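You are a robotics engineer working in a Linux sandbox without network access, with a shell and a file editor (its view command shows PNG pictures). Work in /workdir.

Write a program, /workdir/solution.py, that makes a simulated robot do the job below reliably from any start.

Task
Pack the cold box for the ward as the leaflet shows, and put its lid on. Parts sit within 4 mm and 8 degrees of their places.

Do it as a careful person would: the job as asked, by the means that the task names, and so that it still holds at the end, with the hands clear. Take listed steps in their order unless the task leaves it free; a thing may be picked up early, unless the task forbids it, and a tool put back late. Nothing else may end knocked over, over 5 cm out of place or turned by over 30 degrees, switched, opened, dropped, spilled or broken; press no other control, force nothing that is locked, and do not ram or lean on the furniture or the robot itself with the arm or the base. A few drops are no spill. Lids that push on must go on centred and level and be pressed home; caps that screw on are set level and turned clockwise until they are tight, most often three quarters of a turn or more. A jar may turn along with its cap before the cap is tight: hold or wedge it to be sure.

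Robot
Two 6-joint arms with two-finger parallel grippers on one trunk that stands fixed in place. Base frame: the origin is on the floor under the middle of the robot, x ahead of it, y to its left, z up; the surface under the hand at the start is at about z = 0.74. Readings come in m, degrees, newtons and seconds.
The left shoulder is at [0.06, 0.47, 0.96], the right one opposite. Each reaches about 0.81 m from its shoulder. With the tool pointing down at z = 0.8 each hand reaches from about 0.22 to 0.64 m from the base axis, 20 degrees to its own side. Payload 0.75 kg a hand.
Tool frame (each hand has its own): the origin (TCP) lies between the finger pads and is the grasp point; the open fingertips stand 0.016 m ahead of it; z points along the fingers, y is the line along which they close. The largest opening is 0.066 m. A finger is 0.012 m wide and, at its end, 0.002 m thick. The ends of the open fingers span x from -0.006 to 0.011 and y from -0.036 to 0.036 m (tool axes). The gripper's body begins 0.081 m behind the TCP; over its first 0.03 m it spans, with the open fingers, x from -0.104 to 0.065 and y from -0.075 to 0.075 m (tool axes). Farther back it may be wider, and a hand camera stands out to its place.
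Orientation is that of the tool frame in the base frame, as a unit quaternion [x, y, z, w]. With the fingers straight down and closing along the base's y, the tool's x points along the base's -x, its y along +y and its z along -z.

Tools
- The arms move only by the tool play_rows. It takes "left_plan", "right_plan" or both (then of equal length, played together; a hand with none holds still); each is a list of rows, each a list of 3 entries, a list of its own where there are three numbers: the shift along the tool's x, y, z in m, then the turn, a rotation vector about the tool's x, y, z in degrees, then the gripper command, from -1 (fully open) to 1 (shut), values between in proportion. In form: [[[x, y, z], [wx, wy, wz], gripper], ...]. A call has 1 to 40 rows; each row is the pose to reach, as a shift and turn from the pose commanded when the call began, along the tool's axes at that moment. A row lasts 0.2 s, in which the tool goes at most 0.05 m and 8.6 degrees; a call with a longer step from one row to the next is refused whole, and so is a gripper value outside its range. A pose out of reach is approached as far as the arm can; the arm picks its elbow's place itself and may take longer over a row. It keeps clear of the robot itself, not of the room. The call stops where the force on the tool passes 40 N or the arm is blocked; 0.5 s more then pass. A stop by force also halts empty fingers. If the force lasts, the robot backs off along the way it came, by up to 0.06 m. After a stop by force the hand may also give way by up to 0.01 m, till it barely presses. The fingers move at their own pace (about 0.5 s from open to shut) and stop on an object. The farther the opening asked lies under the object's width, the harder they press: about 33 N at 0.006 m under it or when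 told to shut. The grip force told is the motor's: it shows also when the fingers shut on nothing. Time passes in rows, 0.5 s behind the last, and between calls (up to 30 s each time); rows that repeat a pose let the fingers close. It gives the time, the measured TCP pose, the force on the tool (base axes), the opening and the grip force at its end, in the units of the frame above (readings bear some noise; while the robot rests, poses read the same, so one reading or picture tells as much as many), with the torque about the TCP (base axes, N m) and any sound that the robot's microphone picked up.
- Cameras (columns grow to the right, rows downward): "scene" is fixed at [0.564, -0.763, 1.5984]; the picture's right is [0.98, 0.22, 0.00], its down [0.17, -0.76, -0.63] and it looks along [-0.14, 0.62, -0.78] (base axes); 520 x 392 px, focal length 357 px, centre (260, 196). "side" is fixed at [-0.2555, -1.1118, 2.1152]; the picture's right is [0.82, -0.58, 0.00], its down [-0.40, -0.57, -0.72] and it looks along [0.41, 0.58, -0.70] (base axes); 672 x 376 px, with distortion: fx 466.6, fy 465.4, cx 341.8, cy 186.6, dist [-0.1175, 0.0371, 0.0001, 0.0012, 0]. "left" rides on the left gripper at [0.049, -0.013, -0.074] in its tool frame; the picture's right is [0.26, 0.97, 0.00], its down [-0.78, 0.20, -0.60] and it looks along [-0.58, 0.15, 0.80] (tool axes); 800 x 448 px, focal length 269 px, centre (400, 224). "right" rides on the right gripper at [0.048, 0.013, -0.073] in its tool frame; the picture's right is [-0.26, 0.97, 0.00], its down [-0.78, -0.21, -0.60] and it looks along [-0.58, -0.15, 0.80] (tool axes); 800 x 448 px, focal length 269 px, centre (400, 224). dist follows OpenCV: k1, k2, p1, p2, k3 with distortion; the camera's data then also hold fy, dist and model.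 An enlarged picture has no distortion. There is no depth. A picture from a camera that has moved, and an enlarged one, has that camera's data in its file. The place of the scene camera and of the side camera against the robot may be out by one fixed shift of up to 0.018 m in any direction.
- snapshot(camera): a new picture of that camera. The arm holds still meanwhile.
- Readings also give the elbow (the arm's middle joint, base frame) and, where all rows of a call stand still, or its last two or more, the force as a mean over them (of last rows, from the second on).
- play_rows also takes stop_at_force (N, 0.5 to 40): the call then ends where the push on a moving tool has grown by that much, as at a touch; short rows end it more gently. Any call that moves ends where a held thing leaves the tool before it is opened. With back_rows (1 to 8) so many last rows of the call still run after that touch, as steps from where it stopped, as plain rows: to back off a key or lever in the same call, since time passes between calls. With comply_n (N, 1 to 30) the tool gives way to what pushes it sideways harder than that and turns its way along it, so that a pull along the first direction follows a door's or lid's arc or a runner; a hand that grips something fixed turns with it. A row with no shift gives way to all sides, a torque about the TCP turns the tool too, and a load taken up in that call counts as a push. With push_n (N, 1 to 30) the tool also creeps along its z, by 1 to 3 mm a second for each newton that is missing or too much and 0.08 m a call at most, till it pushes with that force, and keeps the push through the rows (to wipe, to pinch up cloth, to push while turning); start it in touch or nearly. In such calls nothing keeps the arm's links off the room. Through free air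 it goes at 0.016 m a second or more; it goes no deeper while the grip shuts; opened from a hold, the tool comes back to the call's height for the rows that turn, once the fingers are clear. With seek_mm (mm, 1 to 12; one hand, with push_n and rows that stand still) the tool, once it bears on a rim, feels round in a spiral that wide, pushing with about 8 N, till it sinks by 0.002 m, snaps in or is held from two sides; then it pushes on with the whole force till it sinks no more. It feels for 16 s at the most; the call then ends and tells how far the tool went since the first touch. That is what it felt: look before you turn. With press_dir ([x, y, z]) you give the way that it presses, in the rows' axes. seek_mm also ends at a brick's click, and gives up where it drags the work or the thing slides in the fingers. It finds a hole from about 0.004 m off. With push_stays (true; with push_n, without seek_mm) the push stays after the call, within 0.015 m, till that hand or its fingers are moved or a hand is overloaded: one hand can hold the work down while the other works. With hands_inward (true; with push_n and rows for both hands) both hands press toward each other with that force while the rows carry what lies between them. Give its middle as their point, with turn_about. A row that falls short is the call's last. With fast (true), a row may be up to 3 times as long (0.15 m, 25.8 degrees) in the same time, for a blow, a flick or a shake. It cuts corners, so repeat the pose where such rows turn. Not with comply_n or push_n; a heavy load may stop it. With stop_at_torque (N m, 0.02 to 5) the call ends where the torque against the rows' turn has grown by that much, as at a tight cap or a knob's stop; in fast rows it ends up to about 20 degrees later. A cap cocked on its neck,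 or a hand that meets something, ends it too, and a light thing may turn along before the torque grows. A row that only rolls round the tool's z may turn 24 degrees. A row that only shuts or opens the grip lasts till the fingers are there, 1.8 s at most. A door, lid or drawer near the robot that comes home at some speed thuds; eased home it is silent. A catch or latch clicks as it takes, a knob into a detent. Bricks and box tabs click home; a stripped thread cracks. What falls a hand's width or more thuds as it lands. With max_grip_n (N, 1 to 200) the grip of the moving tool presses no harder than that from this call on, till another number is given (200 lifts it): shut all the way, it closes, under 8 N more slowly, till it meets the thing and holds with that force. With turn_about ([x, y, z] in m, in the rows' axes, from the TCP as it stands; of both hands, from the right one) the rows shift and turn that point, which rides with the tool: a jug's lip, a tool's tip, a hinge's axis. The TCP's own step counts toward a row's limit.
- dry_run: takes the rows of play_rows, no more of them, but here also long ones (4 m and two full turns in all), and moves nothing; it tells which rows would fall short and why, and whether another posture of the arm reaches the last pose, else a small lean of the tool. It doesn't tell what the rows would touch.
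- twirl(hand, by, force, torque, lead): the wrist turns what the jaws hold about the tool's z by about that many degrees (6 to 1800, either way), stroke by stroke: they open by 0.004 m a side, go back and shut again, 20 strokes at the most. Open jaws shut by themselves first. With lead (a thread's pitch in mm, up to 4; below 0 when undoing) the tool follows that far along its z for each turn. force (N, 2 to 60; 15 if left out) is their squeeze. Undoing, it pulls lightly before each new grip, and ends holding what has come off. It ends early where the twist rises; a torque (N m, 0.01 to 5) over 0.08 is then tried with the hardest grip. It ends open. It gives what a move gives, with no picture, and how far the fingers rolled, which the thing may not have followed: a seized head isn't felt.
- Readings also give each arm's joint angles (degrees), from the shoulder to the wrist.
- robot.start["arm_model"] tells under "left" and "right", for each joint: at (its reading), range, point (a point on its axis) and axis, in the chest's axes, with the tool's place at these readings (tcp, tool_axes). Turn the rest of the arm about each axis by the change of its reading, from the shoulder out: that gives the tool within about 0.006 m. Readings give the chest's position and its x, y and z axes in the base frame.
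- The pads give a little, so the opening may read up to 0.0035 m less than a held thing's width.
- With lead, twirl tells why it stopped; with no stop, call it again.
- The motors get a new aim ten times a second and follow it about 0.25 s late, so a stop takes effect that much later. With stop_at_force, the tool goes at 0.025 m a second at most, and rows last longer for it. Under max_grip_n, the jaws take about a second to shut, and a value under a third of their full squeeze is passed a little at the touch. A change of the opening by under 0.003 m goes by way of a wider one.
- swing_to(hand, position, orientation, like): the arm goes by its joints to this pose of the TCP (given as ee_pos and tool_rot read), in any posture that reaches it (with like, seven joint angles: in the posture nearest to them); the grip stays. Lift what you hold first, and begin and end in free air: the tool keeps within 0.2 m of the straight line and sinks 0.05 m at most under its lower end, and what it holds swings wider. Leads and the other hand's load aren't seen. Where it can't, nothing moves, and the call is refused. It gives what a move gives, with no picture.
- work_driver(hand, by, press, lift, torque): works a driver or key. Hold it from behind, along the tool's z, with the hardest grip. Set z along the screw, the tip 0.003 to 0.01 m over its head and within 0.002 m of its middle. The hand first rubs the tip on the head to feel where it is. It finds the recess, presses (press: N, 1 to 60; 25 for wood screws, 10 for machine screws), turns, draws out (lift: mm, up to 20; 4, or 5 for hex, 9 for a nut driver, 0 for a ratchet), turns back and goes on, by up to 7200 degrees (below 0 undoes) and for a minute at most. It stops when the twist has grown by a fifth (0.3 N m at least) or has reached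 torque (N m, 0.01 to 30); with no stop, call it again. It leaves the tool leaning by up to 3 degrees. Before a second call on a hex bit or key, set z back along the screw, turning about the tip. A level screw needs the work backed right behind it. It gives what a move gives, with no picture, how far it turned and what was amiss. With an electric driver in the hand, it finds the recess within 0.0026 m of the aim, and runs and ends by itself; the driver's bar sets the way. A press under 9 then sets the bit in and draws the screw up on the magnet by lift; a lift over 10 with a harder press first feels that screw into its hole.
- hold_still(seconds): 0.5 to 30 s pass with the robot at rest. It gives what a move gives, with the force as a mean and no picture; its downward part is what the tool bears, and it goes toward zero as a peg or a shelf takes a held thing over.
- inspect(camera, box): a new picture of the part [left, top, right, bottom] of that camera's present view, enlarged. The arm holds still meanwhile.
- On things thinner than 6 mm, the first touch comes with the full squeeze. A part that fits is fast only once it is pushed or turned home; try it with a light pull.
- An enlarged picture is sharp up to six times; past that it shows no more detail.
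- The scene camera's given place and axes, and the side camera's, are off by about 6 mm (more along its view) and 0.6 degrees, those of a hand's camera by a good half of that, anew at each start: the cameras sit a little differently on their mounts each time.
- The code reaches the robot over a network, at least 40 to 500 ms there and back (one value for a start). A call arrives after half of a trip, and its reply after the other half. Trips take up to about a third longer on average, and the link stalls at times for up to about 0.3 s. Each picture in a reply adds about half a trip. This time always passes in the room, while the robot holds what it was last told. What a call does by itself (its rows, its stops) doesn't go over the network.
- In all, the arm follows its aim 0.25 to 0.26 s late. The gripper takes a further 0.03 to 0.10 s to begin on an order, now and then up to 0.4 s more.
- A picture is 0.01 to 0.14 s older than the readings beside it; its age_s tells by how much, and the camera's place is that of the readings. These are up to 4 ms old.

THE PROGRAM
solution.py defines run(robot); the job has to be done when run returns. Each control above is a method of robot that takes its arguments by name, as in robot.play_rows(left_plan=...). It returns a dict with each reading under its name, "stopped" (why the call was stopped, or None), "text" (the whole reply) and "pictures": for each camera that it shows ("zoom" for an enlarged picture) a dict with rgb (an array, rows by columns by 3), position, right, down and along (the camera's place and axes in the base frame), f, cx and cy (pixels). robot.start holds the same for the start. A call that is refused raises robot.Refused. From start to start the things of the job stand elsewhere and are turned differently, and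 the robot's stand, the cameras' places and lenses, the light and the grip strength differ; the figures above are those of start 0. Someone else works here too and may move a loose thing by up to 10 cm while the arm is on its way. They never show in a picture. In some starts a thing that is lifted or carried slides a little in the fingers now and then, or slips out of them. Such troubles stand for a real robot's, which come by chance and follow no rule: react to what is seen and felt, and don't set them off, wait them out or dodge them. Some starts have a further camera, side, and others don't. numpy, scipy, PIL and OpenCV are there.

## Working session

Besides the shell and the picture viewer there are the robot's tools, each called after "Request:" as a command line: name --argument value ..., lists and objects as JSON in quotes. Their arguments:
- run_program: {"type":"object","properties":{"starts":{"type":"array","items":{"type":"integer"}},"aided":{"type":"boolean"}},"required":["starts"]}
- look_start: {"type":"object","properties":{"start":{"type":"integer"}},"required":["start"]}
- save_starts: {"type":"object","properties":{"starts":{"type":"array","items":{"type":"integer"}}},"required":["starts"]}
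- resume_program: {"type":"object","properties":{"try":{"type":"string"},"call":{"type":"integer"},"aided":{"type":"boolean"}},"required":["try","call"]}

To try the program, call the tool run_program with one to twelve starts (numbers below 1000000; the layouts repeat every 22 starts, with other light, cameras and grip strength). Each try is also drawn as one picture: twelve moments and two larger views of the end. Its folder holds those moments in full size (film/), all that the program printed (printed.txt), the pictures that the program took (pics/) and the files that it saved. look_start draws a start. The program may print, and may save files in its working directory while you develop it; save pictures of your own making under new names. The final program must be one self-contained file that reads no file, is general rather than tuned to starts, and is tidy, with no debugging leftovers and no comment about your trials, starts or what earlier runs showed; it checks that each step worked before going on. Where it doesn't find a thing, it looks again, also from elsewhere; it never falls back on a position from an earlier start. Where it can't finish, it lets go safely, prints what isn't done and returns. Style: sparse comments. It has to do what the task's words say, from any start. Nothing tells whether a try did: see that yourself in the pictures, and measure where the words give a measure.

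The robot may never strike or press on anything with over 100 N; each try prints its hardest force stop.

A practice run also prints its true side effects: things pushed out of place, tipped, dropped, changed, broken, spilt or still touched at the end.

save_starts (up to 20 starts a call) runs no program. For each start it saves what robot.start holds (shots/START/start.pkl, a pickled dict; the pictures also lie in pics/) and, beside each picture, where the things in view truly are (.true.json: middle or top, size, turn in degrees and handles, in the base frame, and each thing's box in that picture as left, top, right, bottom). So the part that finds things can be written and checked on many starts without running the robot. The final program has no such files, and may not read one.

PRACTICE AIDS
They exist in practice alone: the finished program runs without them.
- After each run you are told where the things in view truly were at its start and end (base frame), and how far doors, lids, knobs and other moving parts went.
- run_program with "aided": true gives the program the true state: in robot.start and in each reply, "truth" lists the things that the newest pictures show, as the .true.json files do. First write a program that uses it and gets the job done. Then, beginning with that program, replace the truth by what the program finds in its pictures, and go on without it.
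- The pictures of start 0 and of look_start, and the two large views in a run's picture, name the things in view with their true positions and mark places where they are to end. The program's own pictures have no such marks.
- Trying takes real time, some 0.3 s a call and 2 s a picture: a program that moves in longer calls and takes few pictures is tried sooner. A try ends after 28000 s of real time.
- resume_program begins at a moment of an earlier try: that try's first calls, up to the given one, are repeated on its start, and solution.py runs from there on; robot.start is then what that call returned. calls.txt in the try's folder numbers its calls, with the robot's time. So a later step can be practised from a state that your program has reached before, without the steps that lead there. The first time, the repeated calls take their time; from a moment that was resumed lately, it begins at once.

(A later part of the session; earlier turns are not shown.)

```bash
cd /workdir && cat src/d_arm.py | sed -n 143,400p
```

```text
    def friction(self, q):
        """Sag and dead band of each joint, in degrees."""
        load = loads(q)[..., :1]
        return (load * [0, 1.45, 0, 0, 0, 0] + [0, 0, 0.45, 0, 0, 0],
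                load * [0, 0.9, 0, 0, 0, 0] + [0.19, 0, 0.29, 0.05, 0.04, 0.13])

    def order(self, q, play):
        sag, band = self.friction(q)
        return q - sag + band * play

    def send(self, poses, **options):
        D = inv(self.aim) @ np.array(poses)
        turns = Rotation.from_matrix(D[:, :3, :3]).as_rotvec(degrees=True)
        grip = float(np.clip(1 - self.aperture / 0.033, -1, 1))
        rows = [[d[:3, 3].tolist(), w.tolist(), grip] for d, w in zip(D, turns)]
        reply = self.robot.play_rows(**{self.side + "_plan": rows}, **options)
        self.read(reply)
        self.aim = poses[-1]
        if reply["stopped"] or options:
            self.forget_aim()
        if self.held is not None and self.aperture == 0 and (self.opening < 0.005 or reply[self.side + "_finger_force"] < 3):
            raise Slipped
        return reply

    def forget_aim(self):
        self.play = np.zeros(6)
        self.aim = self.nominal(self.order(self.q, self.play))

    def follow(self, path, touching=False):
        """Goes through these joint readings, leading each joint by its dead band. False if stopped on the way."""
        before, last, play, poses = self.q, self.q, self.play, [self.aim]
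        for q in path:
            play = np.clip(play + (q - last) / 0.08, -1, 1)
            T, last, A = self.nominal(self.order(q, play)), q, poses[-1]
            n = int(max(np.divide(gap(A, T), (0.048, 8.3)))) + 1
            poses += [blend(A, T, (k + 1) / n) for k in range(n)]
        poses = poses[1:]
        while poses:
            n = next((k for k, T in enumerate(poses[:40]) if gap(T, self.aim)[1] > 170), 40)
            if self.send(poses[:n])["stopped"]:
                return False
            poses = poses[n:]
        self.play = play
        if not touching:
            sag, band = self.friction(self.q)
            left = np.clip((self.order(last, play) - self.q + sag) / band, -1, 1)
            self.play = np.where(((self.q - before) * play > 0.3) & (np.abs(play) == 1), play, left)
            self.aim = self.nominal(self.order(self.q, self.play))
        return True

    def line(self, goal, step=0.012, touching=False, lead=1.0):
        """A straight line of the true tool, at about this many m a row; all but the height is done after a share lead of it."""
        start = self.tool
        t = ease(int(max(np.divide(gap(start, goal), (step, 250 * step)))) + 2)
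        poses = np.array([blend(start, goal, min(s / lead, 1)) for s in t])
        poses[:, 2, 3] = start[2, 3] + t * (goal[2, 3] - start[2, 3])
        return self.trace(poses, touching)

    def trace(self, poses, touching=False):
        return self.follow(np.unwrap(np.vstack([self.q, self.solve(poses)[0]]), period=360, axis=0)[1:], touching)

    def relax(self):
        """Takes the command back to where the arm has come to rest, so that it no longer presses."""
        A, B = self.aim, self.nominal(self.order(self.q, 0))
        n = int(max(np.divide(gap(A, B), (0.01, 4)))) + 1
        self.send([blend(A, B, t) for t in ease(n)])
        self.forget_aim()

    def press(self, force, seconds, **options):
        down = inv(self.nominal(self.q))[:3, :3] @ -UP
        return self.send([self.aim] * int(5 * seconds), push_n=force, press_dir=down.tolist(), **options)

    def reach(self, goal):
        """Like line, with a correction; False if the hand is held up on the way."""
        for _ in range(2):
            if not self.line(goal, 0.008) or gap(self.tool, goal)[0] > 0.012:
                self.relax()
                return False
            if norm((self.tool - goal)[:3, 3] * [1, 1, 0.5]) < 0.0015:
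                break
        return gap(self.tool, goal)[0] < 0.007

    def swing(self, stations):
        """Goes by the joints through these postures."""
        Q = np.vstack([self.q, stations])
        fine = np.vstack([a + np.linspace(0, 1, 12, endpoint=False)[:, None] * (b - a) for a, b in zip(Q, Q[1:])] + [Q[-1]])
        T = self.nominal(fine)
        steps = [max(np.divide(gap(A, B), (0.042, 7.6))) for A, B in zip(T, T[1:])]
        run = np.concatenate([[0], np.cumsum(np.maximum(steps, np.abs(np.diff(fine, axis=0)).max(1) / 12) + 1e-9)])
        n = int(run[-1]) + 4
        speed = np.cumsum(np.minimum(np.minimum(np.arange(1, n + 1) / 2, (np.arange(n, 0, -1) / 4) ** 1.5), 1))
        return self.follow(np.stack([np.interp(speed / speed[-1] * run[-1], run, x) for x in fine.T], 1))

    def grip(self, aperture):
        self.aperture = float(np.clip(aperture, 0, 0.066))
        self.send([self.aim] * 3)

    def solids(self, grow=0.0):
        return moved(self.tool, finger_solids(self.opening) + [planes(C) for C in BODY], grow)

    def picture(self):
        pic = self.robot.snapshot(camera=self.side)["pictures"][self.side]
        self.settle(camera_pose(pic) @ inv(self.given_mount))
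        view = View(pic, self.tool @ self.mount)
        view.arm, view.q, view.opening = self, self.q, self.opening
        self.place(view)
        return view

    def would_see(self, q, points, solids):
        self.lens.q, self.lens.opening = q, self.opening
        self.place(self.lens)
        load = [] if self.held is None else moved(self.true(q) @ self.hold, self.held.kind.solids, 0.004)
        return self.lens.sees(points, solids + load)

    def place(self, view):
        """Sets a picture's pose by the present calibration."""
        T = self.true(view.q)
        view.T, view.blockers = T @ self.mount, moved(T, finger_solids(view.opening), 0.002)

    def see_load(self, view, others):
        """Measures how the held part sits in the hand; False if the picture does not show it there."""
        kind, tool = self.held.kind, self.true(view.q)
        T = tool @ self.hold
        pinch, axes = xf(T, self.pinch), np.array([np.cross(tool[:3, 1], T[:3, 2]), tool[:3, 1], T[:3, 2]])
        lever = np.kron(np.eye(2), axes)
        lever[:3, 3:] = np.cross(pinch - xf(T, kind.centre), axes)
        best, most = None, 0
        for slide, swing, doubt, starts, trust in LOAD_DOUBTS[not self.hold_seen:]:
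            doubts = [slide, 0.0006, slide, *np.radians([0.8, swing, 2 * swing if kind.round else 0.8])]
            info = lever.T @ np.diag(1 / np.square(doubts)) @ lever
            for angle in starts:
                swung = pose(pinch, expm(np.radians(angle) * axes[1])) @ pose(-pinch) @ T
                F = fit([view], kind, swung, info, others, doubt)
                pierced = distance(xf(inv(F.T) @ tool, hand_points(view.opening + 0.004)), kind.slabs).min() < -0.003
                if best is None or trust * F.merit > most and not pierced:
                    best, most = F, trust * F.merit
            if best.share > 0.8 or best.total < 20:
                break
        if DEBUG: DEBUG("load", self, view, best)
        if best.good(0.6, 15) or best.good(0.45, 100):
            self.hold, self.hold_seen = inv(tool) @ best.T, True
            return True
        return best.total < 20

    def find_fingers(self, views):
        """Corrects the camera's mount by where its pictures show the fingertips."""
        seen = [View({"rgb": v.rgb, "f": v.f, "cx": v.c[0] + 0.5, "cy": v.c[1] + 0.5}, self.given_mount) for v in views]
        tips, info = fingertips(views[0].opening), spread(0.006, 0.006, 0.2, 0.2)
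        for far in (0.008, 0.015):
            guesses = [fit(seen[:2], tips, pose(d), info, doubt=0.005, prior=np.eye(4))
                       for d in itertools.product((-far, 0, far), (-far, 0, far), (-0.6 * far, 0.6 * far))]
            F = fit(seen, tips, best_of(guesses).T, info, doubt=0.002, prior=np.eye(4))
            if DEBUG: DEBUG("fingers", F.count, F.share, F.T[:3, 3])
            if F.good(0.5, 40):
                self.mount = inv(F.T) @ self.given_mount
            if F.good(0.7, 40):
                return


class Calibration:
    """Learns the arms' errors from pictures of the box, which stands level on the table."""

    def __init__(self, arms):
        self.arms, self.places, self.sightings = arms, [], []
        self.box_moved()

    def box_moved(self):
        self.fresh = True

    @property
    def box(self):
        x, y, yaw = self.places[-1]
        return at(x, y, TABLE, np.degrees(yaw))

    def add(self, view, F):
        if self.fresh:
            self.places.append(np.array([*F.T[:2, 3], np.radians(yaw_of(F.T))]))
            self.fresh = False
        k = len(self.places) - 1
        if any(s[0] is view.arm and s[2] == k and np.abs(s[1] - view.q).max() < 7 for s in self.sightings):
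            return
        lever = np.eye(6)
        lever[:3, 3:] = np.cross(np.eye(3), view.eye - xf(F.T, BOX.centre)).T
        doubt = lever @ np.linalg.inv(F.info + spread(1, 1, 90, 90)) @ lever.T + np.linalg.inv(spread(0.0012, 0.0012, 0.3, 0.3))
        turn = 180 * (abs(wrap(yaw_of(F.T) - np.degrees(self.places[k][2]))) > 90)
        self.sightings.append((view.arm, view.q, k, rot("z", turn) @ inv(F.T) @ view.T, np.linalg.inv(np.linalg.cholesky(doubt))))
        self.solve()

    def solve(self):
        m = len(DOUBTS)
        weights = np.concatenate([1 / DOUBTS ** 2] * 2 + [np.full(3 * len(self.places), 1e-3)])
        for step in range(4):
            H = np.diag(weights)
            g = -weights * np.concatenate([a.errors for a in self.arms] + [np.zeros(3 * len(self.places))])
            for arm, q, k, camera, whiten in self.sightings:
                frames = np.array(links(arm.shoulder, q + arm.flex(q)))
                tool, (x, y, yaw) = frames[-1] @ arm.seat, self.places[k]
                model, seen = tool @ arm.mount, at(x, y, TABLE, np.degrees(yaw)) @ camera
                p, R = model[:3, 3], tool[:3, :3].T
                axes = np.array([T[:3, "xyz".index(a)] for T, a in zip(frames, JOINTS)])
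                own = np.radians(np.hstack([np.cross(axes, p - frames[:6, :3, 3]), axes]))
                hand = np.block([[R, 0 * R], [np.cross(R, p - tool[:3, 3]), R]])
                J, i = np.zeros((6, len(H))), m * self.arms.index(arm)
                J[:, i:i + m] = np.vstack([own, own[1:5] * loads(q)[:, None], hand]).T
                J[:, 2 * m + 3 * k:2 * m + 3 * k + 3] = -np.vstack([np.eye(6)[:2], [y - p[1], p[0] - x, 0, 0, 0, 1]]).T
                J, r = whiten @ J, whiten @ np.concatenate([seen[:3, 3] - p, logm(seen[:3, :3] @ model[:3, :3].T)])
                w = 1 / (1 + r @ r / 20) if step else 1.0
                H, g = H + w * J.T @ J, g + w * J.T @ r
            d = np.linalg.solve(H, g)
            for i, arm in enumerate(self.arms):
                arm.errors = arm.errors + d[m * i:m * i + m]
            self.places = list(np.array(self.places) + d[2 * m:].reshape(-1, 3))
```

```bash
cd /workdir && cat src/e_scene.py
```

```text
# ---------------------------------------------------------------- what stands where

INSERT_PLAY = np.array([0.0025, 0.002])
CELL = 0.01
CELLS = np.stack(np.meshgrid(np.arange(0.15, 0.8, CELL), np.arange(-0.7, 0.7, CELL), [TABLE], indexing="ij"), -1)[:, :, 0]


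def average(poses, weights):
    w = np.divide(weights, np.sum(weights))
    return pose(w @ np.array(poses)[:, :3, 3], Rotation.from_matrix(np.array(poses)[:, :3, :3]).mean(w).as_matrix())


class Scene:
    def __init__(self, arms):
        self.arms, self.parts, self.box = arms, [], None
        self.calibration = Calibration(arms)
        self.bare, self.box_info = np.zeros(CELLS.shape[:2]), 0

    def of(self, kind):
        return [p for p in self.parts if p.kind is kind]

    def standing(self, without=()):
        return [p for p in self.parts if p not in without and all(p is not a.held for a in self.arms)]

    def holds(self, part):
        """Whether a part is within the box's walls."""
        return (np.abs(xf(inv(self.box.T), part.centre)[:2]) < (0.1, 0.07)).all()

    def solids(self, without=(), grow=0.0):
        return [S for p in self.standing(without) for S in p.solids(grow)]

    def find_box(self, views):
        found = [(v, F) for v in views for F in spot(v, BOX, level=TABLE, tilt=6)]
        groups = [[(v, G) for v, G in found if gap(F.T, G.T)[0] < 0.08] for _, F in found]
        group = max(groups, key=lambda g: sum(F.count * F.share for _, F in g), default=[])
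        if len(group) < 2:
            return
        self.calibration.box_moved()
        for view, F in sorted(group, key=lambda x: -x[1].count):
            self.calibration.add(view, F)
        for view in views:
            view.arm.place(view)
            F = fit([view], BOX, self.calibration.box, spread(0.02, 0.02, 3, 3), doubt=0.025)
            if F.good(0.6, 90):
                self.calibration.add(view, F)
        for view in views:
            view.arm.place(view)
        self.box = Part(BOX, self.calibration.box)
        self.parts = [self.box] + [p for p in self.parts if p.kind is not BOX]

    def label_side(self, views):
        """Positive where the box's label is on its -y side, negative where on the other."""
        P = np.array([(x, -0.076, z) for x in np.linspace(-0.05, 0.05, 11) for z in np.linspace(0.037, 0.068, 5)])
        votes = 0.0
        for view in views:
            for side in (1, -1):
                W = xf(self.box.T, P * [1, side, 1])
                facing = unit(view.eye - W) @ self.box.T[:3, 1] * -side
                ok = view.sees(W, self.solids([self.box])) & (facing > 0.25)
                if ok.sum() > 15:
                    blue = sample(view.colour("blue"), view.project(W[ok])) > 0.3
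                    votes += side * (facing[ok] * (1 - 2 * blue)).sum() / len(P)
        return votes

    def support(self, kind, T, views, others):
        """How well the pictures bear out a part at this pose, and the pose that they suggest."""
        score, poses, weights = 0.0, [], []
        for view in views:
            if view.sees(xf(T, [kind.centre]), others)[0] or kind.radius > 0.05 and view.inside(xf(T, kind.centre)):
                F = fit([view], kind, T, spread(0.01, 0.003, 2.5, 6), others, 0.009)
                score += F.count * (1 - 0.5 / max(F.share, 0.25))
                if F.good(0.5, 10):
                    poses.append(F.T)
                    weights.append(F.merit / view.depth(xf(T, kind.centre)) ** 2)
        return (score, average(poses, weights)) if poses else (0.0, T)

    def levels(self):
        """Heights other than the table's on which a dropped part may have come to rest."""
        packed = any(p.seat is not None for p in self.of(INSERT))
        tops = [p.T[2, 3] + FOAM for p in self.of(INSERT) + self.of(LID) if p.seat is None][:1]
        return [TABLE + FLOOR + FOAM * packed, TABLE + RIM - 0.004] + tops

    def search(self, kind, views, loads=(), fallen=False):
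        """Adds the missing parts of a kind that the pictures show."""
        others, guesses = self.solids() + list(loads), []

        def possible(T):
            skin = xf(T, kind.skin)
            near = clearance(skin, self.standing())
            return near > -0.009 and (skin[:, 2].min() < TABLE + 0.02 or near < 0.008)

        levels = [TABLE + 0.003] + self.levels() * fallen
        found = [F for v in views for z in levels for F in spot(v, kind, others, z, fallen=fallen) if possible(F.T)]
        for F in sorted(found, key=lambda F: -F.merit):
            if sum(gap(F.T, T)[0] < 0.012 and F.T[:3, 2] @ T[:3, 2] > 0.9 for T in guesses) < 2:
                guesses.append(F.T)
        for score, T in sorted((self.support(kind, T, views, others) for T in guesses), key=lambda x: -x[0]):
            part = Part(kind, T)
            apart = all(norm(part.centre - p.centre) > 0.028 for p in self.of(kind))
            if score > 4 + 200 * kind.radius and apart and len(self.of(kind)) < kind.count:
                self.parts.append(part)
                for view in views:
                    self.read_face(part, view)

    def put_box(self, T):
        self.box.T = T
        for part in self.parts:
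            if part.seat is not None:
                part.T = T @ part.in_box

    def see_box(self, view, loads, doubt):
        """Refits the box, also if it has been moved, and learns from it."""
        box, others, last = self.box, self.solids([self.box]) + loads, self.box.seen
        if last is not None and last.arm is view.arm and np.abs(last.q - view.q).max() < 15:
            F = fit([view], BOX, box.T, spread(0.002, 0.002, 0.7, 0.7), others, 0.007)
            if F.good(0.8, 15) or F.total < 25:
                return self.adopt_box(view, F, F.good(0.8, 15))
        old = BOX.levelled(box.T)
        old[2, 3] = TABLE
        info = spread(doubt, 0.3 * doubt, 70 * doubt, 200 * doubt)
        F = fit([view], BOX, old, info, others, doubt)
        if F.share < 0.7 and F.total > 60:
            fits = [fit([view], BOX, shifted(old, d), info, others, 0.025) for d in ring(0.025, 0, 6)]
            if not any(G.good(0.8, 80) for G in fits):
                fits += spot(view, BOX, loads, TABLE)
            F = best_of(fits + [F])
            F.T = F.T @ rot("z", 180 * (F.T[:3, 0] @ old[:3, 0] < 0))
        if gap(F.T, old)[0] < 0.012:
            self.adopt_box(view, F, F.good(0.7, 60) or F.good(0.85, 30))
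        else:
            self.adopt_box(view, F, (F.good(0.7, 140) or F.good(0.8, 80)) and abs(F.T[2, 3] - TABLE) < 0.009)

    def adopt_box(self, view, F, good):
        if DEBUG: DEBUG("box", view.arm, view, F)
        self.box_info = F.info * good
        if good:
            if gap(F.T, self.box.T)[0] > 0.012:
                self.calibration.box_moved()
            relative = inv(view.T) @ F.T
            if F.count > 120:
                self.calibration.add(view, F)
                view.arm.place(view)
            self.put_box(view.T @ relative)
            self.box.seen = view

    def blur(self, point):
        """How loosely the last picture fixed the box's place at a point, in m."""
        J = np.hstack([np.eye(3), np.cross(np.eye(3), point - xf(self.box.T, BOX.centre)).T])[:2]
        return np.sqrt(np.linalg.eigvalsh(J @ np.linalg.inv(self.box_info + spread(0.004, 0.002, 0.7, 0.7)) @ J.T).max())

    def see_insert(self, part, view, loads):
        """Refits the packed insert; what exceeds its play in the box is put down to the box."""
        flat = self.box.T @ at(*part.in_box[:2, 3], FLOOR, yaw_of(part.in_box))
        info, others = spread(0.002, 0.0012, 0.6, 1.5), self.solids([part]) + loads
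        F = best_of(fit([view], PACKED_INSERT, T, info, others, 0.007) for T in (flat, self.box.T @ part.seat.place))
        if DEBUG: DEBUG("part", view.arm, view, F, part)
        if F.good(0.75, 40):
            seen = inv(self.box.T) @ F.T
            off = xf(seen, (0, 0, FOAM))[:2]
            within = np.clip(off, -INSERT_PLAY, INSERT_PLAY)
            part.in_box = at(*within, FLOOR, np.clip(yaw_of(seen), -2, 2))
            self.put_box(self.box.T @ at(*(off - within), 0))

    def see_packed(self, part, view, loads):
        """Refits a part in its seat, without taking for granted that it sits well."""
        flat = self.box.T @ at(*part.in_box[:2, 3], part.seat.place[2, 3], yaw_of(part.in_box))
        F = fit([view], part.kind, flat, spread(0.004, 0.003, 3, 4), self.solids([part]) + loads, 0.007)
        if DEBUG: DEBUG("part", view.arm, view, F, part)
        if F.good(0.6, 14 + 400 * part.kind.radius):
            part.T, part.in_box, part.seen = F.T, inv(self.box.T) @ F.T, view
        return F.good(0.6, 14 + 400 * part.kind.radius)

    def shows_top(self, part, view):
        """Whether a picture has a small part's colour where its top should be."""
        if part.kind not in TOPS:
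            return False
        colour, P = TOPS[part.kind]
        P = xf(part.T, P)
        P = P[view.sees(P, self.solids(grow=-0.001) + self.loads(view))]
        return len(P) > 7 and view.share(colour, P) > 0.75

    def see_part(self, part, view, loads):
        """Refits a loose part, also if it has been moved."""
        kind, others = part.kind, self.solids([part]) + loads
        rest, tilt = kind.levelled(part.T), 3 if kind.radius > 0.06 else 1.2
        if gap(rest, part.T)[1] > 9:
            rest, tilt = part.T, 5
        F = fit([view], kind, part.T, spread(0.008, 0.004, tilt, 8), others, 0.011, rest)
        if DEBUG: DEBUG("part", view.arm, view, F, part)
        if F.good(0.52 if gap(F.T, part.T)[0] < 0.005 else 0.65, 12 + 300 * kind.radius):
            part.T, part.seen = F.T, view
            self.read_face(part, view)
        elif F.total > 25 and F.share < 0.4:
            self.parts.remove(part)
            self.search(kind, [view], loads)
            if len(self.of(kind)) < kind.count:
                self.parts.append(part)

    def read_face(self, part, view):
        """Turns a part's frame over if a picture has the logger's display, or a pack's long line of print, at its foot."""
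        if part.kind not in FACES:
            return
        length, outward_face, marks = FACES[part.kind]
        T = turned_over(part.T, length)
        facing = unit(view.eye - part.centre) @ T[:3, :3] @ unit(outward_face)
        P = xf(T, marks + np.sign(facing) * outward_face)
        shown = view.sees(P.reshape(-1, 3), self.solids([part], 0.004)).reshape(P.shape[:3]).all((0, 2))
        if abs(facing) < 0.3 or shown.sum() < 2:
            return
        if part.kind is LOGGER:
            wrong = view.share("grey", P[0], 0.2) > 0.5 and view.share("yellow", P[1]) > 0.75
        else:
            upper, lower = np.abs(np.diff(sample(view.rgb[..., 0], view.project(P[:, shown])), 2)).mean((1, 2))
            wrong = upper > 10 + 4 * lower and tilt_of(T) < 135
        if wrong:
            part.T = T

    def loads(self, view):
        """What the hands put between a camera and the scene."""
        solids = [S for a in self.arms if a.held for S in moved(a.tool @ a.hold, a.held.kind.solids, 0.004)]
        return solids + [S for a in self.arms if a is not view.arm for S in a.solids(0.01)]

    def update(self, view, doubt=0.012):
        """Brings the box and the parts near a camera up to date."""
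        loads = self.loads(view)
        if norm(self.box.centre - view.eye) < 0.45:
            self.see_box(view, loads, doubt)
        for part in sorted(self.standing([self.box]), key=lambda p: norm(p.centre - view.eye)):
            if norm(part.centre - view.eye) < 0.3 and view.inside(part.centre):
                if part.seat is None:
                    self.see_part(part, view, loads)
                elif part.kind is INSERT:
                    self.see_insert(part, view, loads)
        if len(self.standing()) == sum(kind.count for kind in KINDS):
            self.map_ground(view)

    def map_ground(self, view):
        """Gathers where the table is bare, and where the boards and its near edge are."""
        P = CELLS.reshape(-1, 3)
        ok = view.inside(P) & (norm(P - view.eye, axis=1) < 0.65)
        ok[ok] = view.sees(P[ok], self.solids(grow=0.008))
        if ok.any():
            rgb = sample(view.smooth, view.project(P[ok]))
            taken = (view.likeness(rgb, "board") > 0.15) | (P[ok, 0] < 0.25) & (rgb.max(1) < 0.45 * view.white[2])
            self.bare[ok.reshape(self.bare.shape)] += (1 - 2.5 * taken) / np.maximum(norm(P[ok] - view.eye, axis=1), 0.25) ** 2

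    def room(self, least):
        """A function that tells how far points are from ground not known to be bare."""
        far = cv2.distanceTransform((self.bare > least).astype(np.uint8), cv2.DIST_L2, 5) * CELL

        def lookup(P):
            i = np.clip(np.rint((P - CELLS[0, 0])[..., :2] / CELL).astype(int), 0, np.subtract(far.shape, 1))
            return far[i[..., 0], i[..., 1]]
        return lookup
```

```bash
cd /workdir && cat src/f_plan.py
```

```text
# ---------------------------------------------------------------- planning

APPROACH, HOVER, CARRY = 0.06, RIM + 0.025, 0.04
SLACK, TIGHT, RELEASE = 0.024, 0.011, 0.009
REGRASP, BLOCKED = 3.0, 7.0
RIM_POINTS = lattice(corners((-0.1, -0.07, 0), (0.1, 0.07, RIM + 0.003)), (11, 8, 2))[1::2]
RIM_POINTS = RIM_POINTS[(np.abs(RIM_POINTS[:, :2]) > (0.099, 0.069)).any(1)]
OUTLINE = lattice(corners((-0.102, -0.072, 0.012), (0.102, 0.072, 0.012)), (15, 11, 1))[:165]


def clearance(P, parts):
    """Least distance from each set of points to the parts, up to 0.04 m."""
    flat = P.reshape(-1, 3)
    d = np.full(len(flat), 0.04)
    for part in parts:
        near = np.flatnonzero(((flat - part.centre) ** 2).sum(1) < (np.hypot(part.kind.radius, part.kind.height / 2) + 0.04) ** 2)
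        d[near] = np.minimum(d[near], distance(xf(inv(part.T), flat[near]), part.kind.slabs))
    return d.reshape(P.shape[:-1]).min(-1)


def crowding(paths, openings, parts, margin, ground=TABLE, least=0.0015):
    """Cost of the nearness of the hand to the parts and the table, for arrays of poses that it passes."""
    c = np.zeros(openings.shape)
    for opening in np.unique(openings):
        some, P = openings == opening, hand_points(opening)
        W = [xf(G[some], P) for G in paths]
        c[some] = np.min([clearance(w, parts) for w in W] + [W[0][:, P[:, 2] < -0.02, 2].min(1) - ground - 0.004], 0)
    return np.where(c < least, np.inf, (2 * np.maximum(1 - c / margin, 0)) ** 2)


def posture(arm, G, rise):
    """Cost of holding something at these tool poses and above them."""
    return arm.strain(G) + 0.5 * arm.strain(raised(G, rise)) + ((180 - tilt_of(G)) / 35) ** 2


def grasp_poses(kind, T):
    """Tool poses for a part, lifted where the fingertips would meet the ground, and what that costs."""
    G = T @ kind.grasps
    tips = xf(G, TIPS)[..., 2].min(-1) - np.abs(G[..., 2, 1]) * (kind.widths[:, None] + SLACK) / 2
    lift = np.maximum(xf(T, kind.points)[:, 2].min() + 0.002 - tips, 0)
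    return raised(G, lift), np.where(np.abs(G[..., 2, 1]) < 0.35, kind.effort + (lift / 0.005) ** 2, np.inf)


def nearing(G, widths, parts):
    """Cost of bringing the hand to these grasps, opened wide and opened only a little."""
    paths = [backed(G, d) for d in (0, 0.02, 0.04, APPROACH)] + [raised(G, CARRY)]
    wide = crowding(paths, widths + SLACK, parts, 0.012)
    narrow, some = np.full(len(G), np.inf), wide > 4
    narrow[some] = 4 + crowding([P[some] for P in paths], widths[some] + TIGHT, parts, 0.012, least=0.0)
    return np.array([wide, narrow])


def table_costs(arm, kind, T, parts=None, only=True):
    """Cost of each grasp for taking a part from this pose or leaving it there; without parts, a quick guess."""
    G, cost = grasp_poses(kind, T)
    ok = np.isfinite(cost) & only & (tilt_of(G) > 120)
    cost = np.where(ok, cost, np.inf)
    cost[ok] += posture(arm, G[ok], CARRY) + 0.3 * arm.strain(backed(G[ok], APPROACH))
    if parts is not None:
        ok = np.isfinite(cost)
        cost[ok] += nearing(G[ok], (kind.widths[:, None] + 0 * ok)[ok], parts).min(0)
    return cost


def folded(kind, cost):
    """Costs of grasps with the part turned the best of its equal ways."""
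    return np.min([np.roll(cost, k * len(cost) // kind.turns, 0) for k in range(kind.turns)], 0)


class Seat:
    """A part's place in the box's frame. Each gate is a narrow entry on the way down to it:
    its height over the place, the sideways offset at which it is passed, and the error allowed there."""

    def __init__(self, kind, place, gates, neighbours, base=None):
        self.kind, self.place, self.gates, self.base, self.part = kind, place, gates, base, None
        self.rise = HOVER - place[2, 3]
        self.ease = np.where(np.abs(kind.pitches) < 46, kind.effort + (np.minimum(kind.pitches, 0) / 20) ** 2, np.inf)
        ok = np.isfinite(self.ease)
        parts = [Part(BOX, np.eye(4))] + [Part(s.kind, s.place) for s in neighbours]
        self.ease[ok] += leaving(place @ kind.grasps[ok], (kind.widths[:, None] + 0 * ok)[ok] + RELEASE, parts)

    @property
    def T(self):
        """The place; one in the insert follows that most of the way, so that it is nudged to the middle."""
        if self.base is None or self.base.part is None:
            return self.place
        insert = self.base.part.in_box
        return at(*0.7 * xf(insert, (0, 0, FOAM))[:2], 0, 0.7 * yaw_of(insert)) @ self.place

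    def costs(self, arm, box):
        cost, ok = self.ease.copy(), np.isfinite(self.ease)
        cost[ok] += posture(arm, box @ self.T @ self.kind.grasps[ok], self.rise)
        return folded(self.kind, cost)

    def error(self, T):
        """How far a pose in the box's frame is from the place, in m and degrees."""
        D, half = min(inv(self.T) @ T, inv(self.place) @ T, key=lambda D: norm(D[:2, 3])), 180 / self.kind.turns
        yaw = 0 if self.kind.turns > 2 else abs((yaw_of(D) + half) % (2 * half) - half)
        return norm((xf(D, self.kind.centre) - self.kind.centre) * [1, 1, 0.6]), max(tilt_of(D), yaw)


def leaving(G, openings, parts, ground=0.0, least=0.0015):
    """Cost of opening the hand this wide at these poses and lifting it."""
    return crowding([raised(G, dz) for dz in (0, 0.01, 0.025)], openings, parts, 0.007, ground, least)


def seats_of_box():
    rim, ribs, level = RIM - FLOOR, RIBS - FLOOR, FLOOR + FOAM - SOCKET
    seats = [Seat(PACK, at(side * 0.078, 0, FLOOR), [(rim, -side * 0.004, 0.003), (ribs, 0, 0.002)], []) for side in (-1, 1)]
    insert = Seat(INSERT, at(0, 0, FLOOR), [(rim, 0, 0.0025), (ribs, 0, 0.0022)], seats)
    seats.append(insert)
    vials = [Seat(VIAL, at(*xy, level), [], []) for xy in HOLES]
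    seats += [Seat(VIAL, v.place, [(SOCKET, 0, 0.0015)], seats + [u for u in vials if u is not v], insert) for v in vials]
    seats.append(Seat(LOGGER, at(*SLOT, level), [(SOCKET, 0, 0.0015)], seats, insert))
    return seats + [Seat(LID, at(0, 0, RIM - PLUG), [(PLUG, 0, 0.0028)], [])]


class Move:
    """Taking a part with one grasp and leaving it at a pose on the table, or with none, in its seat."""

    def __init__(self, arm, part, costs, target=None, sidestep=False):
        self.arm, self.part, self.target, self.sidestep, self.cost = arm, part, target, sidestep, costs.min()
        self.index = np.unravel_index(costs.argmin(), costs.shape)
        self.width = part.kind.widths[self.index[0]]


def drag_path(A, B, sidestep, n=10):
    """Poses of the box on its way: first towards the robot or first sideways, and round at the end."""
    turn, way, t = wrap(yaw_of(B) - yaw_of(A)), (B - A)[:3, 3], np.linspace(0, 1, n)
    shares = [t * t, 1 - (1 - t) ** 3, 0 * t] if sidestep else [t * (2 - t), t ** 3, 0 * t]
    return shifted(A @ rot("z", turn * t ** 3), way * np.transpose(shares))


def clearing(parts, fixed=()):
    """Cost of moving parts out of the way."""
    return sum(np.inf if p in fixed else 1.5 + 25 * p.kind.radius for p in parts)


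class Planner:
    def __init__(self, scene):
        self.scene, self.arms, self.seats = scene, scene.arms, seats_of_box()
        self.box_goal, self.reserved, self.barred = None, [], []

    def free(self, kind):
        return [s for s in self.seats if s.kind is kind and s.part is None]

    def seat_costs(self, arm, kind):
        box = self.scene.box.T if self.box_goal is None else self.box_goal
        return np.min([s.costs(arm, box) for s in self.free(kind)], 0)

    def loose(self, *without):
        return [p for p in self.scene.standing([self.scene.box, *without]) if p.seat is None]

    def picks(self, part, without=()):
        others = self.scene.standing([part, *without])
        return [(a, part, table_costs(a, part.kind, part.T, others) + part.misses) for a in self.arms]

    def choose(self, kind):
        """The best next move that brings a part of this kind to its seat, or nearer to it, or frees it."""
        picks = sorted((pick for p in self.loose() if p.kind is kind for pick in self.picks(p)), key=lambda x: x[2].min())
        if picks[0][2].min() > BLOCKED:
            for part in dict.fromkeys(p for _, p, _ in picks):
                if (move := self.freeing(part, picks[0][2].min())) is not None:
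                    return move
        moves = [Move(a, p, c + self.seat_costs(a, kind)) for a, p, c in picks]
        if min(m.cost for m in moves) > REGRASP + 2 and any(np.isfinite(self.seat_costs(a, kind)).any() for a in self.arms):
            moves += self.stagings(*picks[0])
        return min(moves, key=lambda m: m.cost)

    def freeing(self, part, limit=np.inf):
        """A move that takes away a neighbour which keeps the hands from a part, if that is worth it."""
        near = sorted(self.loose(part), key=lambda p: norm(p.centre - part.centre) - p.kind.radius)[:3]
        groups = [g for n in (1, 2, 3) for g in itertools.combinations(near, n)]
        costs = {g: min(c.min() for _, _, c in self.picks(part, g)) + clearing(g) + REGRASP for g in groups}
        for other in dict.fromkeys(p for g in sorted(groups, key=costs.get) if costs[g] < limit for p in g):
            if (move := self.aside(other, [Part(INSERT, at(*part.centre[:2], TABLE))])) is not None:
                return move

    def best_seat(self, arm):
        """The free seat that suits a held part as it sits in the hand, and the part's turn in it."""
        kind, best = arm.held.kind, (np.inf, None, None)
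        turns = np.linspace(0, 360, 72 if kind.turns > 2 else kind.turns, endpoint=False)
        for seat in self.free(kind):
            G = self.scene.box.T @ seat.T @ rot("z", turns) @ inv(arm.hold)
            openings = np.full(len(G), arm.opening + 0.003 + RELEASE)
            cost = leaving(G, openings, self.scene.standing(), TABLE, -0.002) + posture(arm, G, seat.rise)
            best = min(best, (cost.min(), seat, rot("z", turns[cost.argmin()])), key=lambda x: x[0])
        return best[1:]

    def widest(self, arm):
        """How far the hand may open where it is."""
        openings = np.minimum(arm.opening + 0.003 + RELEASE + np.array([0.021, 0.012, 0.005, 0]), 0.066)
        return openings[leaving(np.array([arm.tool] * 4), openings, self.scene.standing(), TABLE - 0.01, -1).argmin()]

    def aside(self, part, reserved, box_goal=None):
        """A move that takes a part away from the reserved ground."""
        self.reserved, self.box_goal = reserved, box_goal
        moves = [m for pick in self.picks(part) for m in self.stagings(*pick) if np.isfinite(m.cost)]
        self.reserved, self.box_goal = [], None
        return min(moves, key=lambda m: m.cost, default=None)

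    def free_spots(self, part, rest, tight):
        """Some points on the bare table, each with the yaws at which a part has room there; the lid may lap over a board."""
        room, others = self.scene.room(0), self.scene.standing([part]) + self.reserved + self.barred
        P, yaws, margin = CELLS[10:42:3, 26:115:4].reshape(-1, 3), np.arange(0, 360, 30), 0.018 if tight else 0.035
        for p in P[np.argsort(np.sin(np.arange(len(P)) * 12.9))]:
            W = xf(pose(p) @ rot("z", yaws) @ rest, part.kind.skin)
            ok = W[..., 0].min(1) > 0.22 if tight and part.kind is LID else room(W).min(1) > 0.63 * margin
            ok &= np.abs(W[..., 1]).max(1) < 0.5
            if ok.any() and (clear := clearance(W[ok], others) > margin).any():
                yield p, yaws[ok][clear]

    def resting_place(self, arm):
        """A free place on the table for the held part, as it sits in the hand; one that has swung may come down on an edge."""
        part, best = arm.held, (np.inf, None)
        for (extra, rest), tight in itertools.product(enumerate(part.kind.rests), (False, True)):
            spots = [] if tight and best[1] is not None else itertools.islice(self.free_spots(part, rest, tight), 60)
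            for (p, yaws), lean in itertools.product(spots, (0, -18, 18)):
                T = pose(p) @ rot("z", yaws) @ rest @ inv(arm.hold) @ rot("y", lean) @ arm.hold
                T = raised(T, TABLE - xf(T, part.kind.points)[..., 2].min(-1))
                G = T @ inv(arm.hold)
                cost = posture(arm, G, CARRY) + 6 * extra + abs(lean) / 6
                if cost.min() < best[0]:
                    cost += leaving(G, np.full(len(G), arm.opening + SLACK), self.scene.standing(), TABLE)
                    best = min(best, (cost.min(), T[cost.argmin()]), key=lambda x: x[0])
        return best[1]

    def stagings(self, arm, part, pick):
        """Moves that leave a part on the table, where it is easier to take it on to its seat."""
        kind, others = part.kind, self.scene.standing([part]) + self.reserved
        if not np.isfinite(pick.min()):
            return []
        stand = np.where(np.abs(kind.pitches) < 53, 2 * REGRASP + (kind.pitches / 35) ** 2, np.inf)
        onward = {a: np.minimum(self.seat_costs(a, kind), stand) for a in self.arms}

        def move(T, parts, after):
            cost = pick + table_costs(arm, kind, T, parts, pick < pick.min() + 6)
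            rest = after(T, parts) if np.isfinite(cost.min()) else 0
            return Move(arm, part, cost + rest + REGRASP + 2 * norm(T[:3, 3] - part.T[:3, 3]), T)

        def after(T, parts):
            return min((table_costs(a, kind, T, parts, c < np.inf) + c).min() for a, c in onward.items())

        for tight, rest in itertools.product((False, True), kind.rests):
            moves, period = [], 360 // (kind.turns if rest is kind.rests[0] else 1)
            for p, yaws in itertools.islice(self.free_spots(part, rest, tight), 45):
                known = functools.cache(lambda yaw: after(at(*p, yaw) @ rest, None))
                moves += [move(at(*p, yaw) @ rest, None, lambda *_: known(yaw % period)) for yaw in yaws]
            moves = [move(m.target, others, after) for m in sorted(moves, key=lambda m: m.cost)[:12]]
            if any(np.isfinite(m.cost) for m in moves):
                return moves
        return []

    def work(self, T, picks):
        """Cost of packing what is left with the box at this pose."""
        total = 0.0
        for seat in (s for s in self.seats if s.part is None):
            costs = {a: seat.costs(a, T) for a in self.arms}
            direct = [(picks[p][a] + costs[a]).min() - min(c.min() for c in picks[p].values())
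                      for a in self.arms for p in picks if p.kind is seat.kind and np.isfinite(picks[p][a].min())]
            total += min(direct + [REGRASP + c.min() for c in costs.values()] + [50])
        return min(total, 70)

    def hemmed_in(self, T, picks, limit):
        """Parts that are hard to take with the box at this pose, or a little short of it."""
        walls = [Part(BOX, shifted(T, lag * unit((self.scene.box.T - T)[:3, 3]))) for lag in (0, 0.018)]
        near = [p for p in picks if distance(xf(inv(T), [p.centre]), BOX.slabs)[0] < 0.1 and not self.scene.holds(p)]
        return [p for p in near if min(table_costs(a, p.kind, p.T, walls).min() for a in self.arms)
                > min(c.min() for c in picks[p].values()) + limit]

    def drag_way(self, goal, fixed, ground):
        """The better way for the box to a goal: its cost, the parts that have to go, and whether it sidesteps."""
        ways = [(np.inf, [], False)]
        for sidestep in (False, True):
            swept = xf(drag_path(self.scene.box.T, goal, sidestep), OUTLINE)
            room = ground(swept).min(1)
            if room.min() >= min(0.005, room[0]) and swept[..., 0].max() < 0.7 and ways[-1][0] > 0:
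                gaps = [(p, clearance(swept, [p])) for p in self.loose() if not self.scene.holds(p)]
                in_way = [p for p, c in gaps if (c < np.minimum(np.linspace(0.016, 0.025, len(c)), c[0] - 0.002)).any()]
                tight = room[-1] < 0.025 or room.min() < min(0.015, room[0])
                ways.append((clearing(in_way, fixed) + 10 * tight + sidestep, in_way, sidestep))
        return min(ways, key=lambda way: way[0])

    def box_plan(self, fixed=()):
        """Where to drag the box so that both hands work well in it: (move, parts in the way), or None to leave it."""
        box, ground = self.scene.box, self.scene.room(-1e-9)
        picks = {p: {a: table_costs(a, p.kind, p.T) for a in self.arms} for p in self.loose()}
        holds = self.picks(box)
        stands = itertools.product(np.arange(0.3, 0.43, 0.03), np.arange(-0.16, 0.17, 0.04), range(-60, 61, 15))
        goals = [at(x, y, TABLE, yaw_of(box.T) + turn) for x, y, turn in stands]
        goals += [at(x, y, TABLE, yaw_of(box.T)) for x, y, _ in ring(0.05, 0, 12, *box.T[:2, 3])]
        best, least = None, self.work(box.T, picks) + 20 * len(self.hemmed_in(box.T, picks, 9)) - 1.5
        for goal in goals:
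            cost, in_way, sidestep = self.drag_way(goal, fixed, ground)
            if cost > least:
                continue
            moves = [Move(a, box, c + 0.5 * table_costs(a, BOX, goal, only=c < np.inf), goal, sidestep) for a, _, c in holds]
            move = min(moves, key=lambda m: m.cost)
            cost += (gap(box.T, goal)[1] / 45) ** 2 + 0.3 * move.cost
            if cost < least and (cost := cost + self.work(goal, picks)) < least:
                hemmed = [p for p in self.hemmed_in(goal, picks, 5) if p not in in_way]
                if cost + clearing(hemmed, fixed) < least:
                    best, least = (move, in_way + hemmed), cost + clearing(hemmed, fixed)
        return best

    def margins(self, arm, Q):
        """How far the hand and its load keep from everything at these postures."""
        P = hand_points(max(arm.opening, arm.aperture))
        if arm.held is not None:
            P = np.vstack([P, xf(arm.hold, arm.held.kind.skin)])
        W = xf(arm.true(Q), P)
        other = next(a for a in self.arms if a is not arm)
        parts = self.scene.standing() + ([] if other.held is None else [Part(other.held.kind, other.tool @ other.hold)])
        apart = norm(arm.body(Q)[:, :, None] - other.body(), axis=-1).min((1, 2)) - 0.075
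        far_side = (0.72 + 0.5 * (W[..., 2] - TABLE) - W[..., 0]).min(1)
        return np.min([clearance(W, parts), W[..., 2].min(1) - TABLE - 0.01, apart, far_side,
                       off_plate(arm.true(Q)) - 0.01], 0)

    def route(self, arm, goal):
        """Postures by which the arm gets to a goal posture clear of everything."""
        def above(q):
            Q = arm.solve(raised(np.array([arm.true(q)] * 3), np.array([0.04, 0.09, 0.15])))[0]
            return [[]] + [[x] for x in Q[np.isfinite(strain(Q, 0))]]

        best, most = None, -np.inf
        options = sorted(itertools.product(enumerate(above(arm.q)), enumerate(above(goal))), key=lambda x: x[0][0] + x[1][0])
        detour = above(arm.q)[-1] + [arm.home] + above(goal)[-1] + [goal]
        for stations in [a + b + [goal] for (_, a), (_, b) in options] + [detour]:
            Q = np.array([arm.q] + stations)
            Q = np.vstack([np.linspace(a, b, 3 + int(np.abs(b - a) @ [0.6, 0.6, 0.5, 0.2, 0.25, 0.1])) for a, b in zip(Q, Q[1:])])
            c, p = self.margins(arm, Q), arm.true(Q)[:, :3, 3]
            need = np.min([0.03 + 0 * c] + [c[k] - 0.003 + 0.15 * norm(p - p[k], axis=1) for k in (0, -1)], 0)
            if (c - need).min() >= 0:
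                return stations
            if (c - need).min() > most:
                best, most = stations, (c - need).min()
        return best

    def vantage(self, arm, T):
        """A posture at or near a tool pose from which the camera sees the box's rim past the held part."""
        steps = np.vstack([(0, 0, 0)] + [ring(r, z, 12) for r in (0.05, 0.1, 0.15) for z in (0.01, 0.06)])
        poses = np.array([shifted(T @ rot("y", tilt), d) for tilt in (0, -12, 12) for d in steps])
        cost = 0.3 * arm.strain(poses) + [np.divide(gap(T, U), (0.1, 20)).sum() for U in poses]
        Q, rim, best = arm.solve(poses)[0], xf(self.scene.box.T, RIM_POINTS), (np.inf, None)
        for k in np.argsort(cost):
            if cost[k] < best[0] and (k == 0 or self.margins(arm, Q[k:k + 1])[0] > 0.018):
                blind = max(1 - arm.would_see(Q[k], rim, []).mean() / 0.45, 0)
                best = min(best, (cost[k] + 5 * blind, Q[k]), key=lambda x: x[0])
        return best[1]

    def viewpoint(self, arms, points, span, shun=(), without=(), slant=0, keen=1):
        """An arm and a posture from which its camera sees the points well, from about this far."""
        target, solids, best = points.mean(0), self.scene.solids(without, -0.002), (np.inf, None, None)
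        turns = (rot("z", np.arange(0.0, 360, 15))[:, None] @ DOWN @ rot("y", -np.arange(-25.0, 51, 15))).reshape(-1, 4, 4)
        for arm in arms:
            solids_now = solids + next(a for a in self.arms if a is not arm).solids()
            aims = xf(arm.mount, span * unit(np.array([(u, -0.3, 1.0) for u in (-0.4, 0.0, 0.4)])))
            T = np.vstack([shifted(turns, target - turns[:, :3, :3] @ aim) for aim in aims])
            Q, short = arm.solve(T)
            cost = strain(Q, np.maximum(short - 0.06, 0)) + 20 * short + np.abs(Q - arm.q).max(1) / 150
            sight = unit((T @ arm.mount)[:, :3, 3] - target)
            cost += ((np.degrees(np.arccos(sight[:, 2])) - slant) / 30) ** 2 + sum(3 * (sight @ s > 0.9) for s in shun)
            order = [k for k in np.argsort(cost)[:60] if np.isfinite(cost[k])]
            for k, margin in zip(order, self.margins(arm, Q[order]) if order else []):
                if margin > 0.03 and cost[k] < best[0]:
                    total = cost[k] + 8 * keen * (1 - arm.would_see(Q[k], points, solids_now).mean())
                    best = min(best, (total, arm, Q[k]), key=lambda x: x[0])
        return best[1:]
```

```bash
cd /workdir && sed -n 1,260p src/g_job.py
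```

```text
# ---------------------------------------------------------------- the job

SURVEY = [(0.46, 0.2, 1.02, -150, -10), (0.46, 0.2, 1.02, -90, -10), (0.3, 0.22, 1.02, -30, 0), (0.52, 0.3, 1.02, 30, 5)]
ORDER = [PACK, INSERT, VIAL, LOGGER, LID]
BULKY = [PACK, INSERT, LID]


class Lowering:
    """Guides a held part down into a seat; sight measures part and box anew and tells whether it could."""

    def __init__(self, scene, arm, seat, turn):
        self.scene, self.arm, self.seat, self.turn = scene, arm, seat, turn

    def place(self, height, aside=(0, 0)):
        return self.scene.box.T @ at(*aside, height) @ (self.seat.place if height < 0 else self.seat.T) @ self.turn

    def goal(self, height, aside=(0, 0)):
        return self.place(height, aside) @ inv(self.arm.hold)

    def miss(self, aside=(0, 0)):
        """Sideways error of the part's foot, its height over the seat, and that of its highest corner."""
        foot = self.seat.kind.foot
        off = xf(inv(self.place(0, aside)) @ self.arm.tool @ self.arm.hold, foot) - foot
        return norm(off[:, :2], axis=1).max(), off[:, 2].mean(), off[:, 2].max()

    def align(self, sight, height, aside, allowed):
        for _ in range(4):
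            self.arm.line(self.goal(height + 0.008, aside), 0.008, lead=0.5)
            seen = sight()
            if DEBUG: DEBUG("miss", self, aside, "align")
            if not seen or self.miss(aside)[0] > 0.014:
                return False
            if self.miss(aside)[0] < allowed:
                return True
        return self.miss(aside)[0] < 2 * allowed

    def enter(self, sight, height, aside, allowed):
        """Passes a gate; if an edge catches and rides up, the next try keeps away from that side."""
        aside = np.array([aside, 0.0])
        for _ in range(3):
            if not self.align(sight, height, aside, allowed):
                return False
            self.arm.line(self.goal(height - 0.012, aside), 0.004, touching=True, lead=0.3)
            seen = sight()
            if DEBUG: DEBUG("miss", self, aside, "enter")
            _, middle, corner = self.miss()
            if seen and middle < height - 0.0045 and corner < height - 0.0025:
                return True
            if seen and corner - middle > 0.003:
                aside = aside + 0.0018 * unit((inv(self.scene.box.T) @ self.arm.tool @ self.arm.hold)[:2, 2])
            self.arm.relax()
            self.arm.line(raised(self.arm.tool, 0.006 + corner - middle))
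        return False

    def elbow_room(self, goal):
        """A sideways step that takes the fingers away from what is close to them at this pose."""
        steps = np.vstack([(0, 0, 0), ring(0.001, 0, 12)])
        room = clearance(xf(shifted(np.array([goal] * len(steps)), steps), hand_points(self.arm.opening)), self.scene.standing())
        return steps[room.argmax()] * (room[0] < 0.0035)

    def sink(self, sight):
        """Goes on down in short steps, and eases off sideways where the part or a finger binds."""
        arm, ease, binds = self.arm, np.zeros(3), 0
        while binds < 4:
            height = self.miss()[1] - 0.014 if self.miss()[1] > 0.019 else 0.003 if self.miss()[1] > 0.009 else -0.002
            away = self.elbow_room(self.goal(height)) * min(binds + (self.seat.kind is PACK), 3)
            goal = shifted(self.goal(height), ease + away)
            arm.line(goal, 0.005, touching=True, lead=0.5)
            if DEBUG: DEBUG("miss", self, (0, 0), "home")
            if self.miss()[1] < 0.004 and height < 0:
                return
            if self.miss()[1] > height + 0.006:
                binds, ease = binds + 1, ease + 0.001 * unit((goal - arm.tool)[:3, 3] * [1, 1, 0]) * (not away.any())
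                arm.relax()
                if self.miss()[1] > 0.009:
                    arm.line(raised(arm.tool, 0.004))
                    sight()

    def lower(self, sight):
        """True with the part down in its seat, or so deep in its guide that it slides home; False with it back above the box."""
        if all(self.enter(sight, *gate) for gate in self.seat.gates):
            self.sink(sight)
            if self.miss()[1] < max(0.007, min(self.seat.gates[-1][0] - 0.008, 0.02)):
                return True
        self.arm.line(raised(self.arm.tool, self.seat.rise - self.miss()[1]), 0.008)
        return False


class Job:
    def __init__(self, robot):
        self.arms = [Arm(robot, side) for side in ("left", "right")]
        self.scene = Scene(self.arms)
        self.plan = Planner(self.scene)
        self.fumbles = 0

    def other(self, arm):
        return self.arms[arm is self.arms[0]]

    def go(self, arm, q, alone=True):
        if alone:
            self.park(self.other(arm))
        for _ in range(3):
            if arm.swing(self.plan.route(arm, q)):
                return
            arm.line(raised(arm.tool, 0.03))
        raise Stuck("the %s arm is blocked" % arm.side)

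    def park(self, arm):
        if np.abs(arm.q - arm.home).max() > 5:
            self.go(arm, arm.home, alone=False)

    def look(self, arm, doubt=0.012):
        view = arm.picture()
        view.load_seen = arm.held is not None and arm.see_load(view, self.scene.solids())
        self.scene.update(view, doubt)
        return view

    def look_at(self, points, span, shun=(), doubt=0.012, **options):
        arm, q = self.plan.viewpoint([a for a in self.arms if a.held is None], points, span, shun, **options)
        if arm is not None:
            arm.aperture = 0.066
            self.go(arm, q)
            return self.look(arm, doubt)

    # ---- finding things

    def tour(self):
        views = []
        for arm in sorted(self.arms, key=lambda a: -np.abs(a.q - a.home).max()):
            arm.aperture = 0.066
            for q in [arm.solve(arm.station(*s))[0] for s in SURVEY] + [arm.home]:
                self.go(arm, q)
                views.append(arm.picture())
        return views

    def survey(self):
        scene, views = self.scene, self.tour()
        for arm in self.arms:
            arm.find_fingers([v for v in views if v.arm is arm])
        for view in views:
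            view.arm.place(view)
        scene.find_box(views)
        if scene.box is None:
            raise Stuck("the cold box was not found")
        for kind in KINDS[1:]:
            scene.search(kind, views)
        for view in views:
            scene.map_ground(view)
        if scene.label_side(views) < 0:
            scene.put_box(scene.box.T @ rot("z", 180))
        for kind in KINDS[1:]:
            self.find(kind)

    def find(self, kind, near=None, views=()):
        """Looks for missing parts of a kind: in pictures at hand, round a point, then all over the table."""
        scene, views = self.scene, list(views)

        def missing():
            if len(scene.of(kind)) < kind.count and views:
                scene.search(kind, views, fallen=True)
            return len(scene.of(kind)) < kind.count

        points = [] if near is None else [near[:2]] * 3
        points += [(x, y) for y in (0.15, -0.15, 0.45, -0.45) for x in (0.35, 0.62)]
        shun = []
        for x, y in points:
            if not missing():
                return
            area = ring(0.09, TABLE + 0.03, 12, x, y)
            view = self.look_at(area, 0.32, shun if near is not None and len(shun) < 3 else ())
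            if view is not None:
                views.append(view)
                shun.append(unit(view.eye - area.mean(0)))
        if missing():
            raise Stuck("a %s was not found" % kind.name)

    def look_again(self, part, views=()):
        if part.kind is BOX:
            return self.find_box_again(0.03)
        self.scene.parts.remove(part)
        self.find(part.kind, part.centre, views)
        found = self.scene.parts[-1]
        if norm(found.centre - part.centre) < 0.01:
            found.misses = part.misses + 0.3

    def find_box_again(self, doubt):
        box, shun = self.scene.box, []
        for span in (0.3, 0.36, 0.42):
            view = self.look_at(xf(box.T, RIM_POINTS), span, shun, doubt=doubt, slant=20)
            if view is not None and box.seen is view:
                return
            shun += [] if view is None else [unit(view.eye - box.centre)]
        raise Stuck("the cold box is no longer to be seen")

    # ---- taking and leaving

    def take(self, move):
        """Grips a part; False if it is not where it was, or the grip fails."""
        arm, part, kind, scene = move.arm, move.part, move.part.kind, self.scene
        planned, G = part.T, grasp_poses(kind, part.T)[0][move.index]
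        gape = move.width + (SLACK, TIGHT)[nearing(G[None], np.array([move.width]), scene.standing([part])).argmin()]
        arm.aperture = min(gape, 0.066)
        self.go(arm, arm.solve(backed(G, APPROACH))[0])
        view = self.look(arm)
        if part not in scene.parts:
            return False
        if part.seen is not view:
            part.misses[move.index] += 1
            self.look_again(part, [view])
            return False
        if max(np.divide(gap(planned, part.T), (0.015, 12))) > 1:
            return False
        G = grasp_poses(kind, part.T)[0][move.index]
        arrived = arm.line(backed(G, 0.035)) and arm.reach(G)
        if DEBUG: DEBUG("grasp", arm, G, part)
        if arrived:
            before = arm.tool
            arm.grip(0)
            if -0.006 < arm.opening - move.width < 0.003:
                arm.held, arm.pinch, arm.hold_seen = part, xf(kind.grasps[move.index], (PAD_X, 0, 0.005)), False
                arm.hold = kind.squared(inv(before) @ part.T, arm.pinch)
                return True
            arm.grip(gape)
        part.misses[move.index] += 2
        arm.line(backed(arm.tool, APPROACH))
        self.fumbles += 1
        if self.fumbles > 10:
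            raise Stuck("the %s cannot be gripped" % kind.name)
        self.look_again(part)
        return False

    def let_go(self, arm, lift):
        arm.relax()
        opening = self.plan.widest(arm)
        part, arm.held = arm.held, None
        part.T = arm.tool @ arm.hold
        arm.grip(opening)
        arm.line(raised(arm.tool, lift), 0.008)

    def set_down(self, arm, target=None):
        """Leaves the held part on the table; if no place will do, where it came from."""
        part = arm.held
        for last in (False, False, False, False, True):
            if target is None or not np.isfinite(posture(arm, target @ inv(arm.hold), CARRY)):
                target = self.plan.resting_place(arm)
            if target is None or last:
                target = part.T
            self.go(arm, arm.solve(raised(target, CARRY) @ inv(arm.hold))[0])
            self.look(arm)
            if last or clearance(xf(target, part.kind.skin), self.scene.standing()) > 0.01:
                arm.line(raised(target, 0.008) @ inv(arm.hold), lead=0.7)
                arm.line(raised(target, -0.01) @ inv(arm.hold), 0.004, touching=True)
                if DEBUG: DEBUG("down", arm, target)
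                if last or xf(arm.tool @ arm.hold, part.kind.points)[:, 2].min() < TABLE + 0.01:
                    self.let_go(arm, CARRY + 0.02)
                    part.T, part.misses = part.kind.levelled(part.T), 0 * part.misses
                    return
                arm.relax()
```

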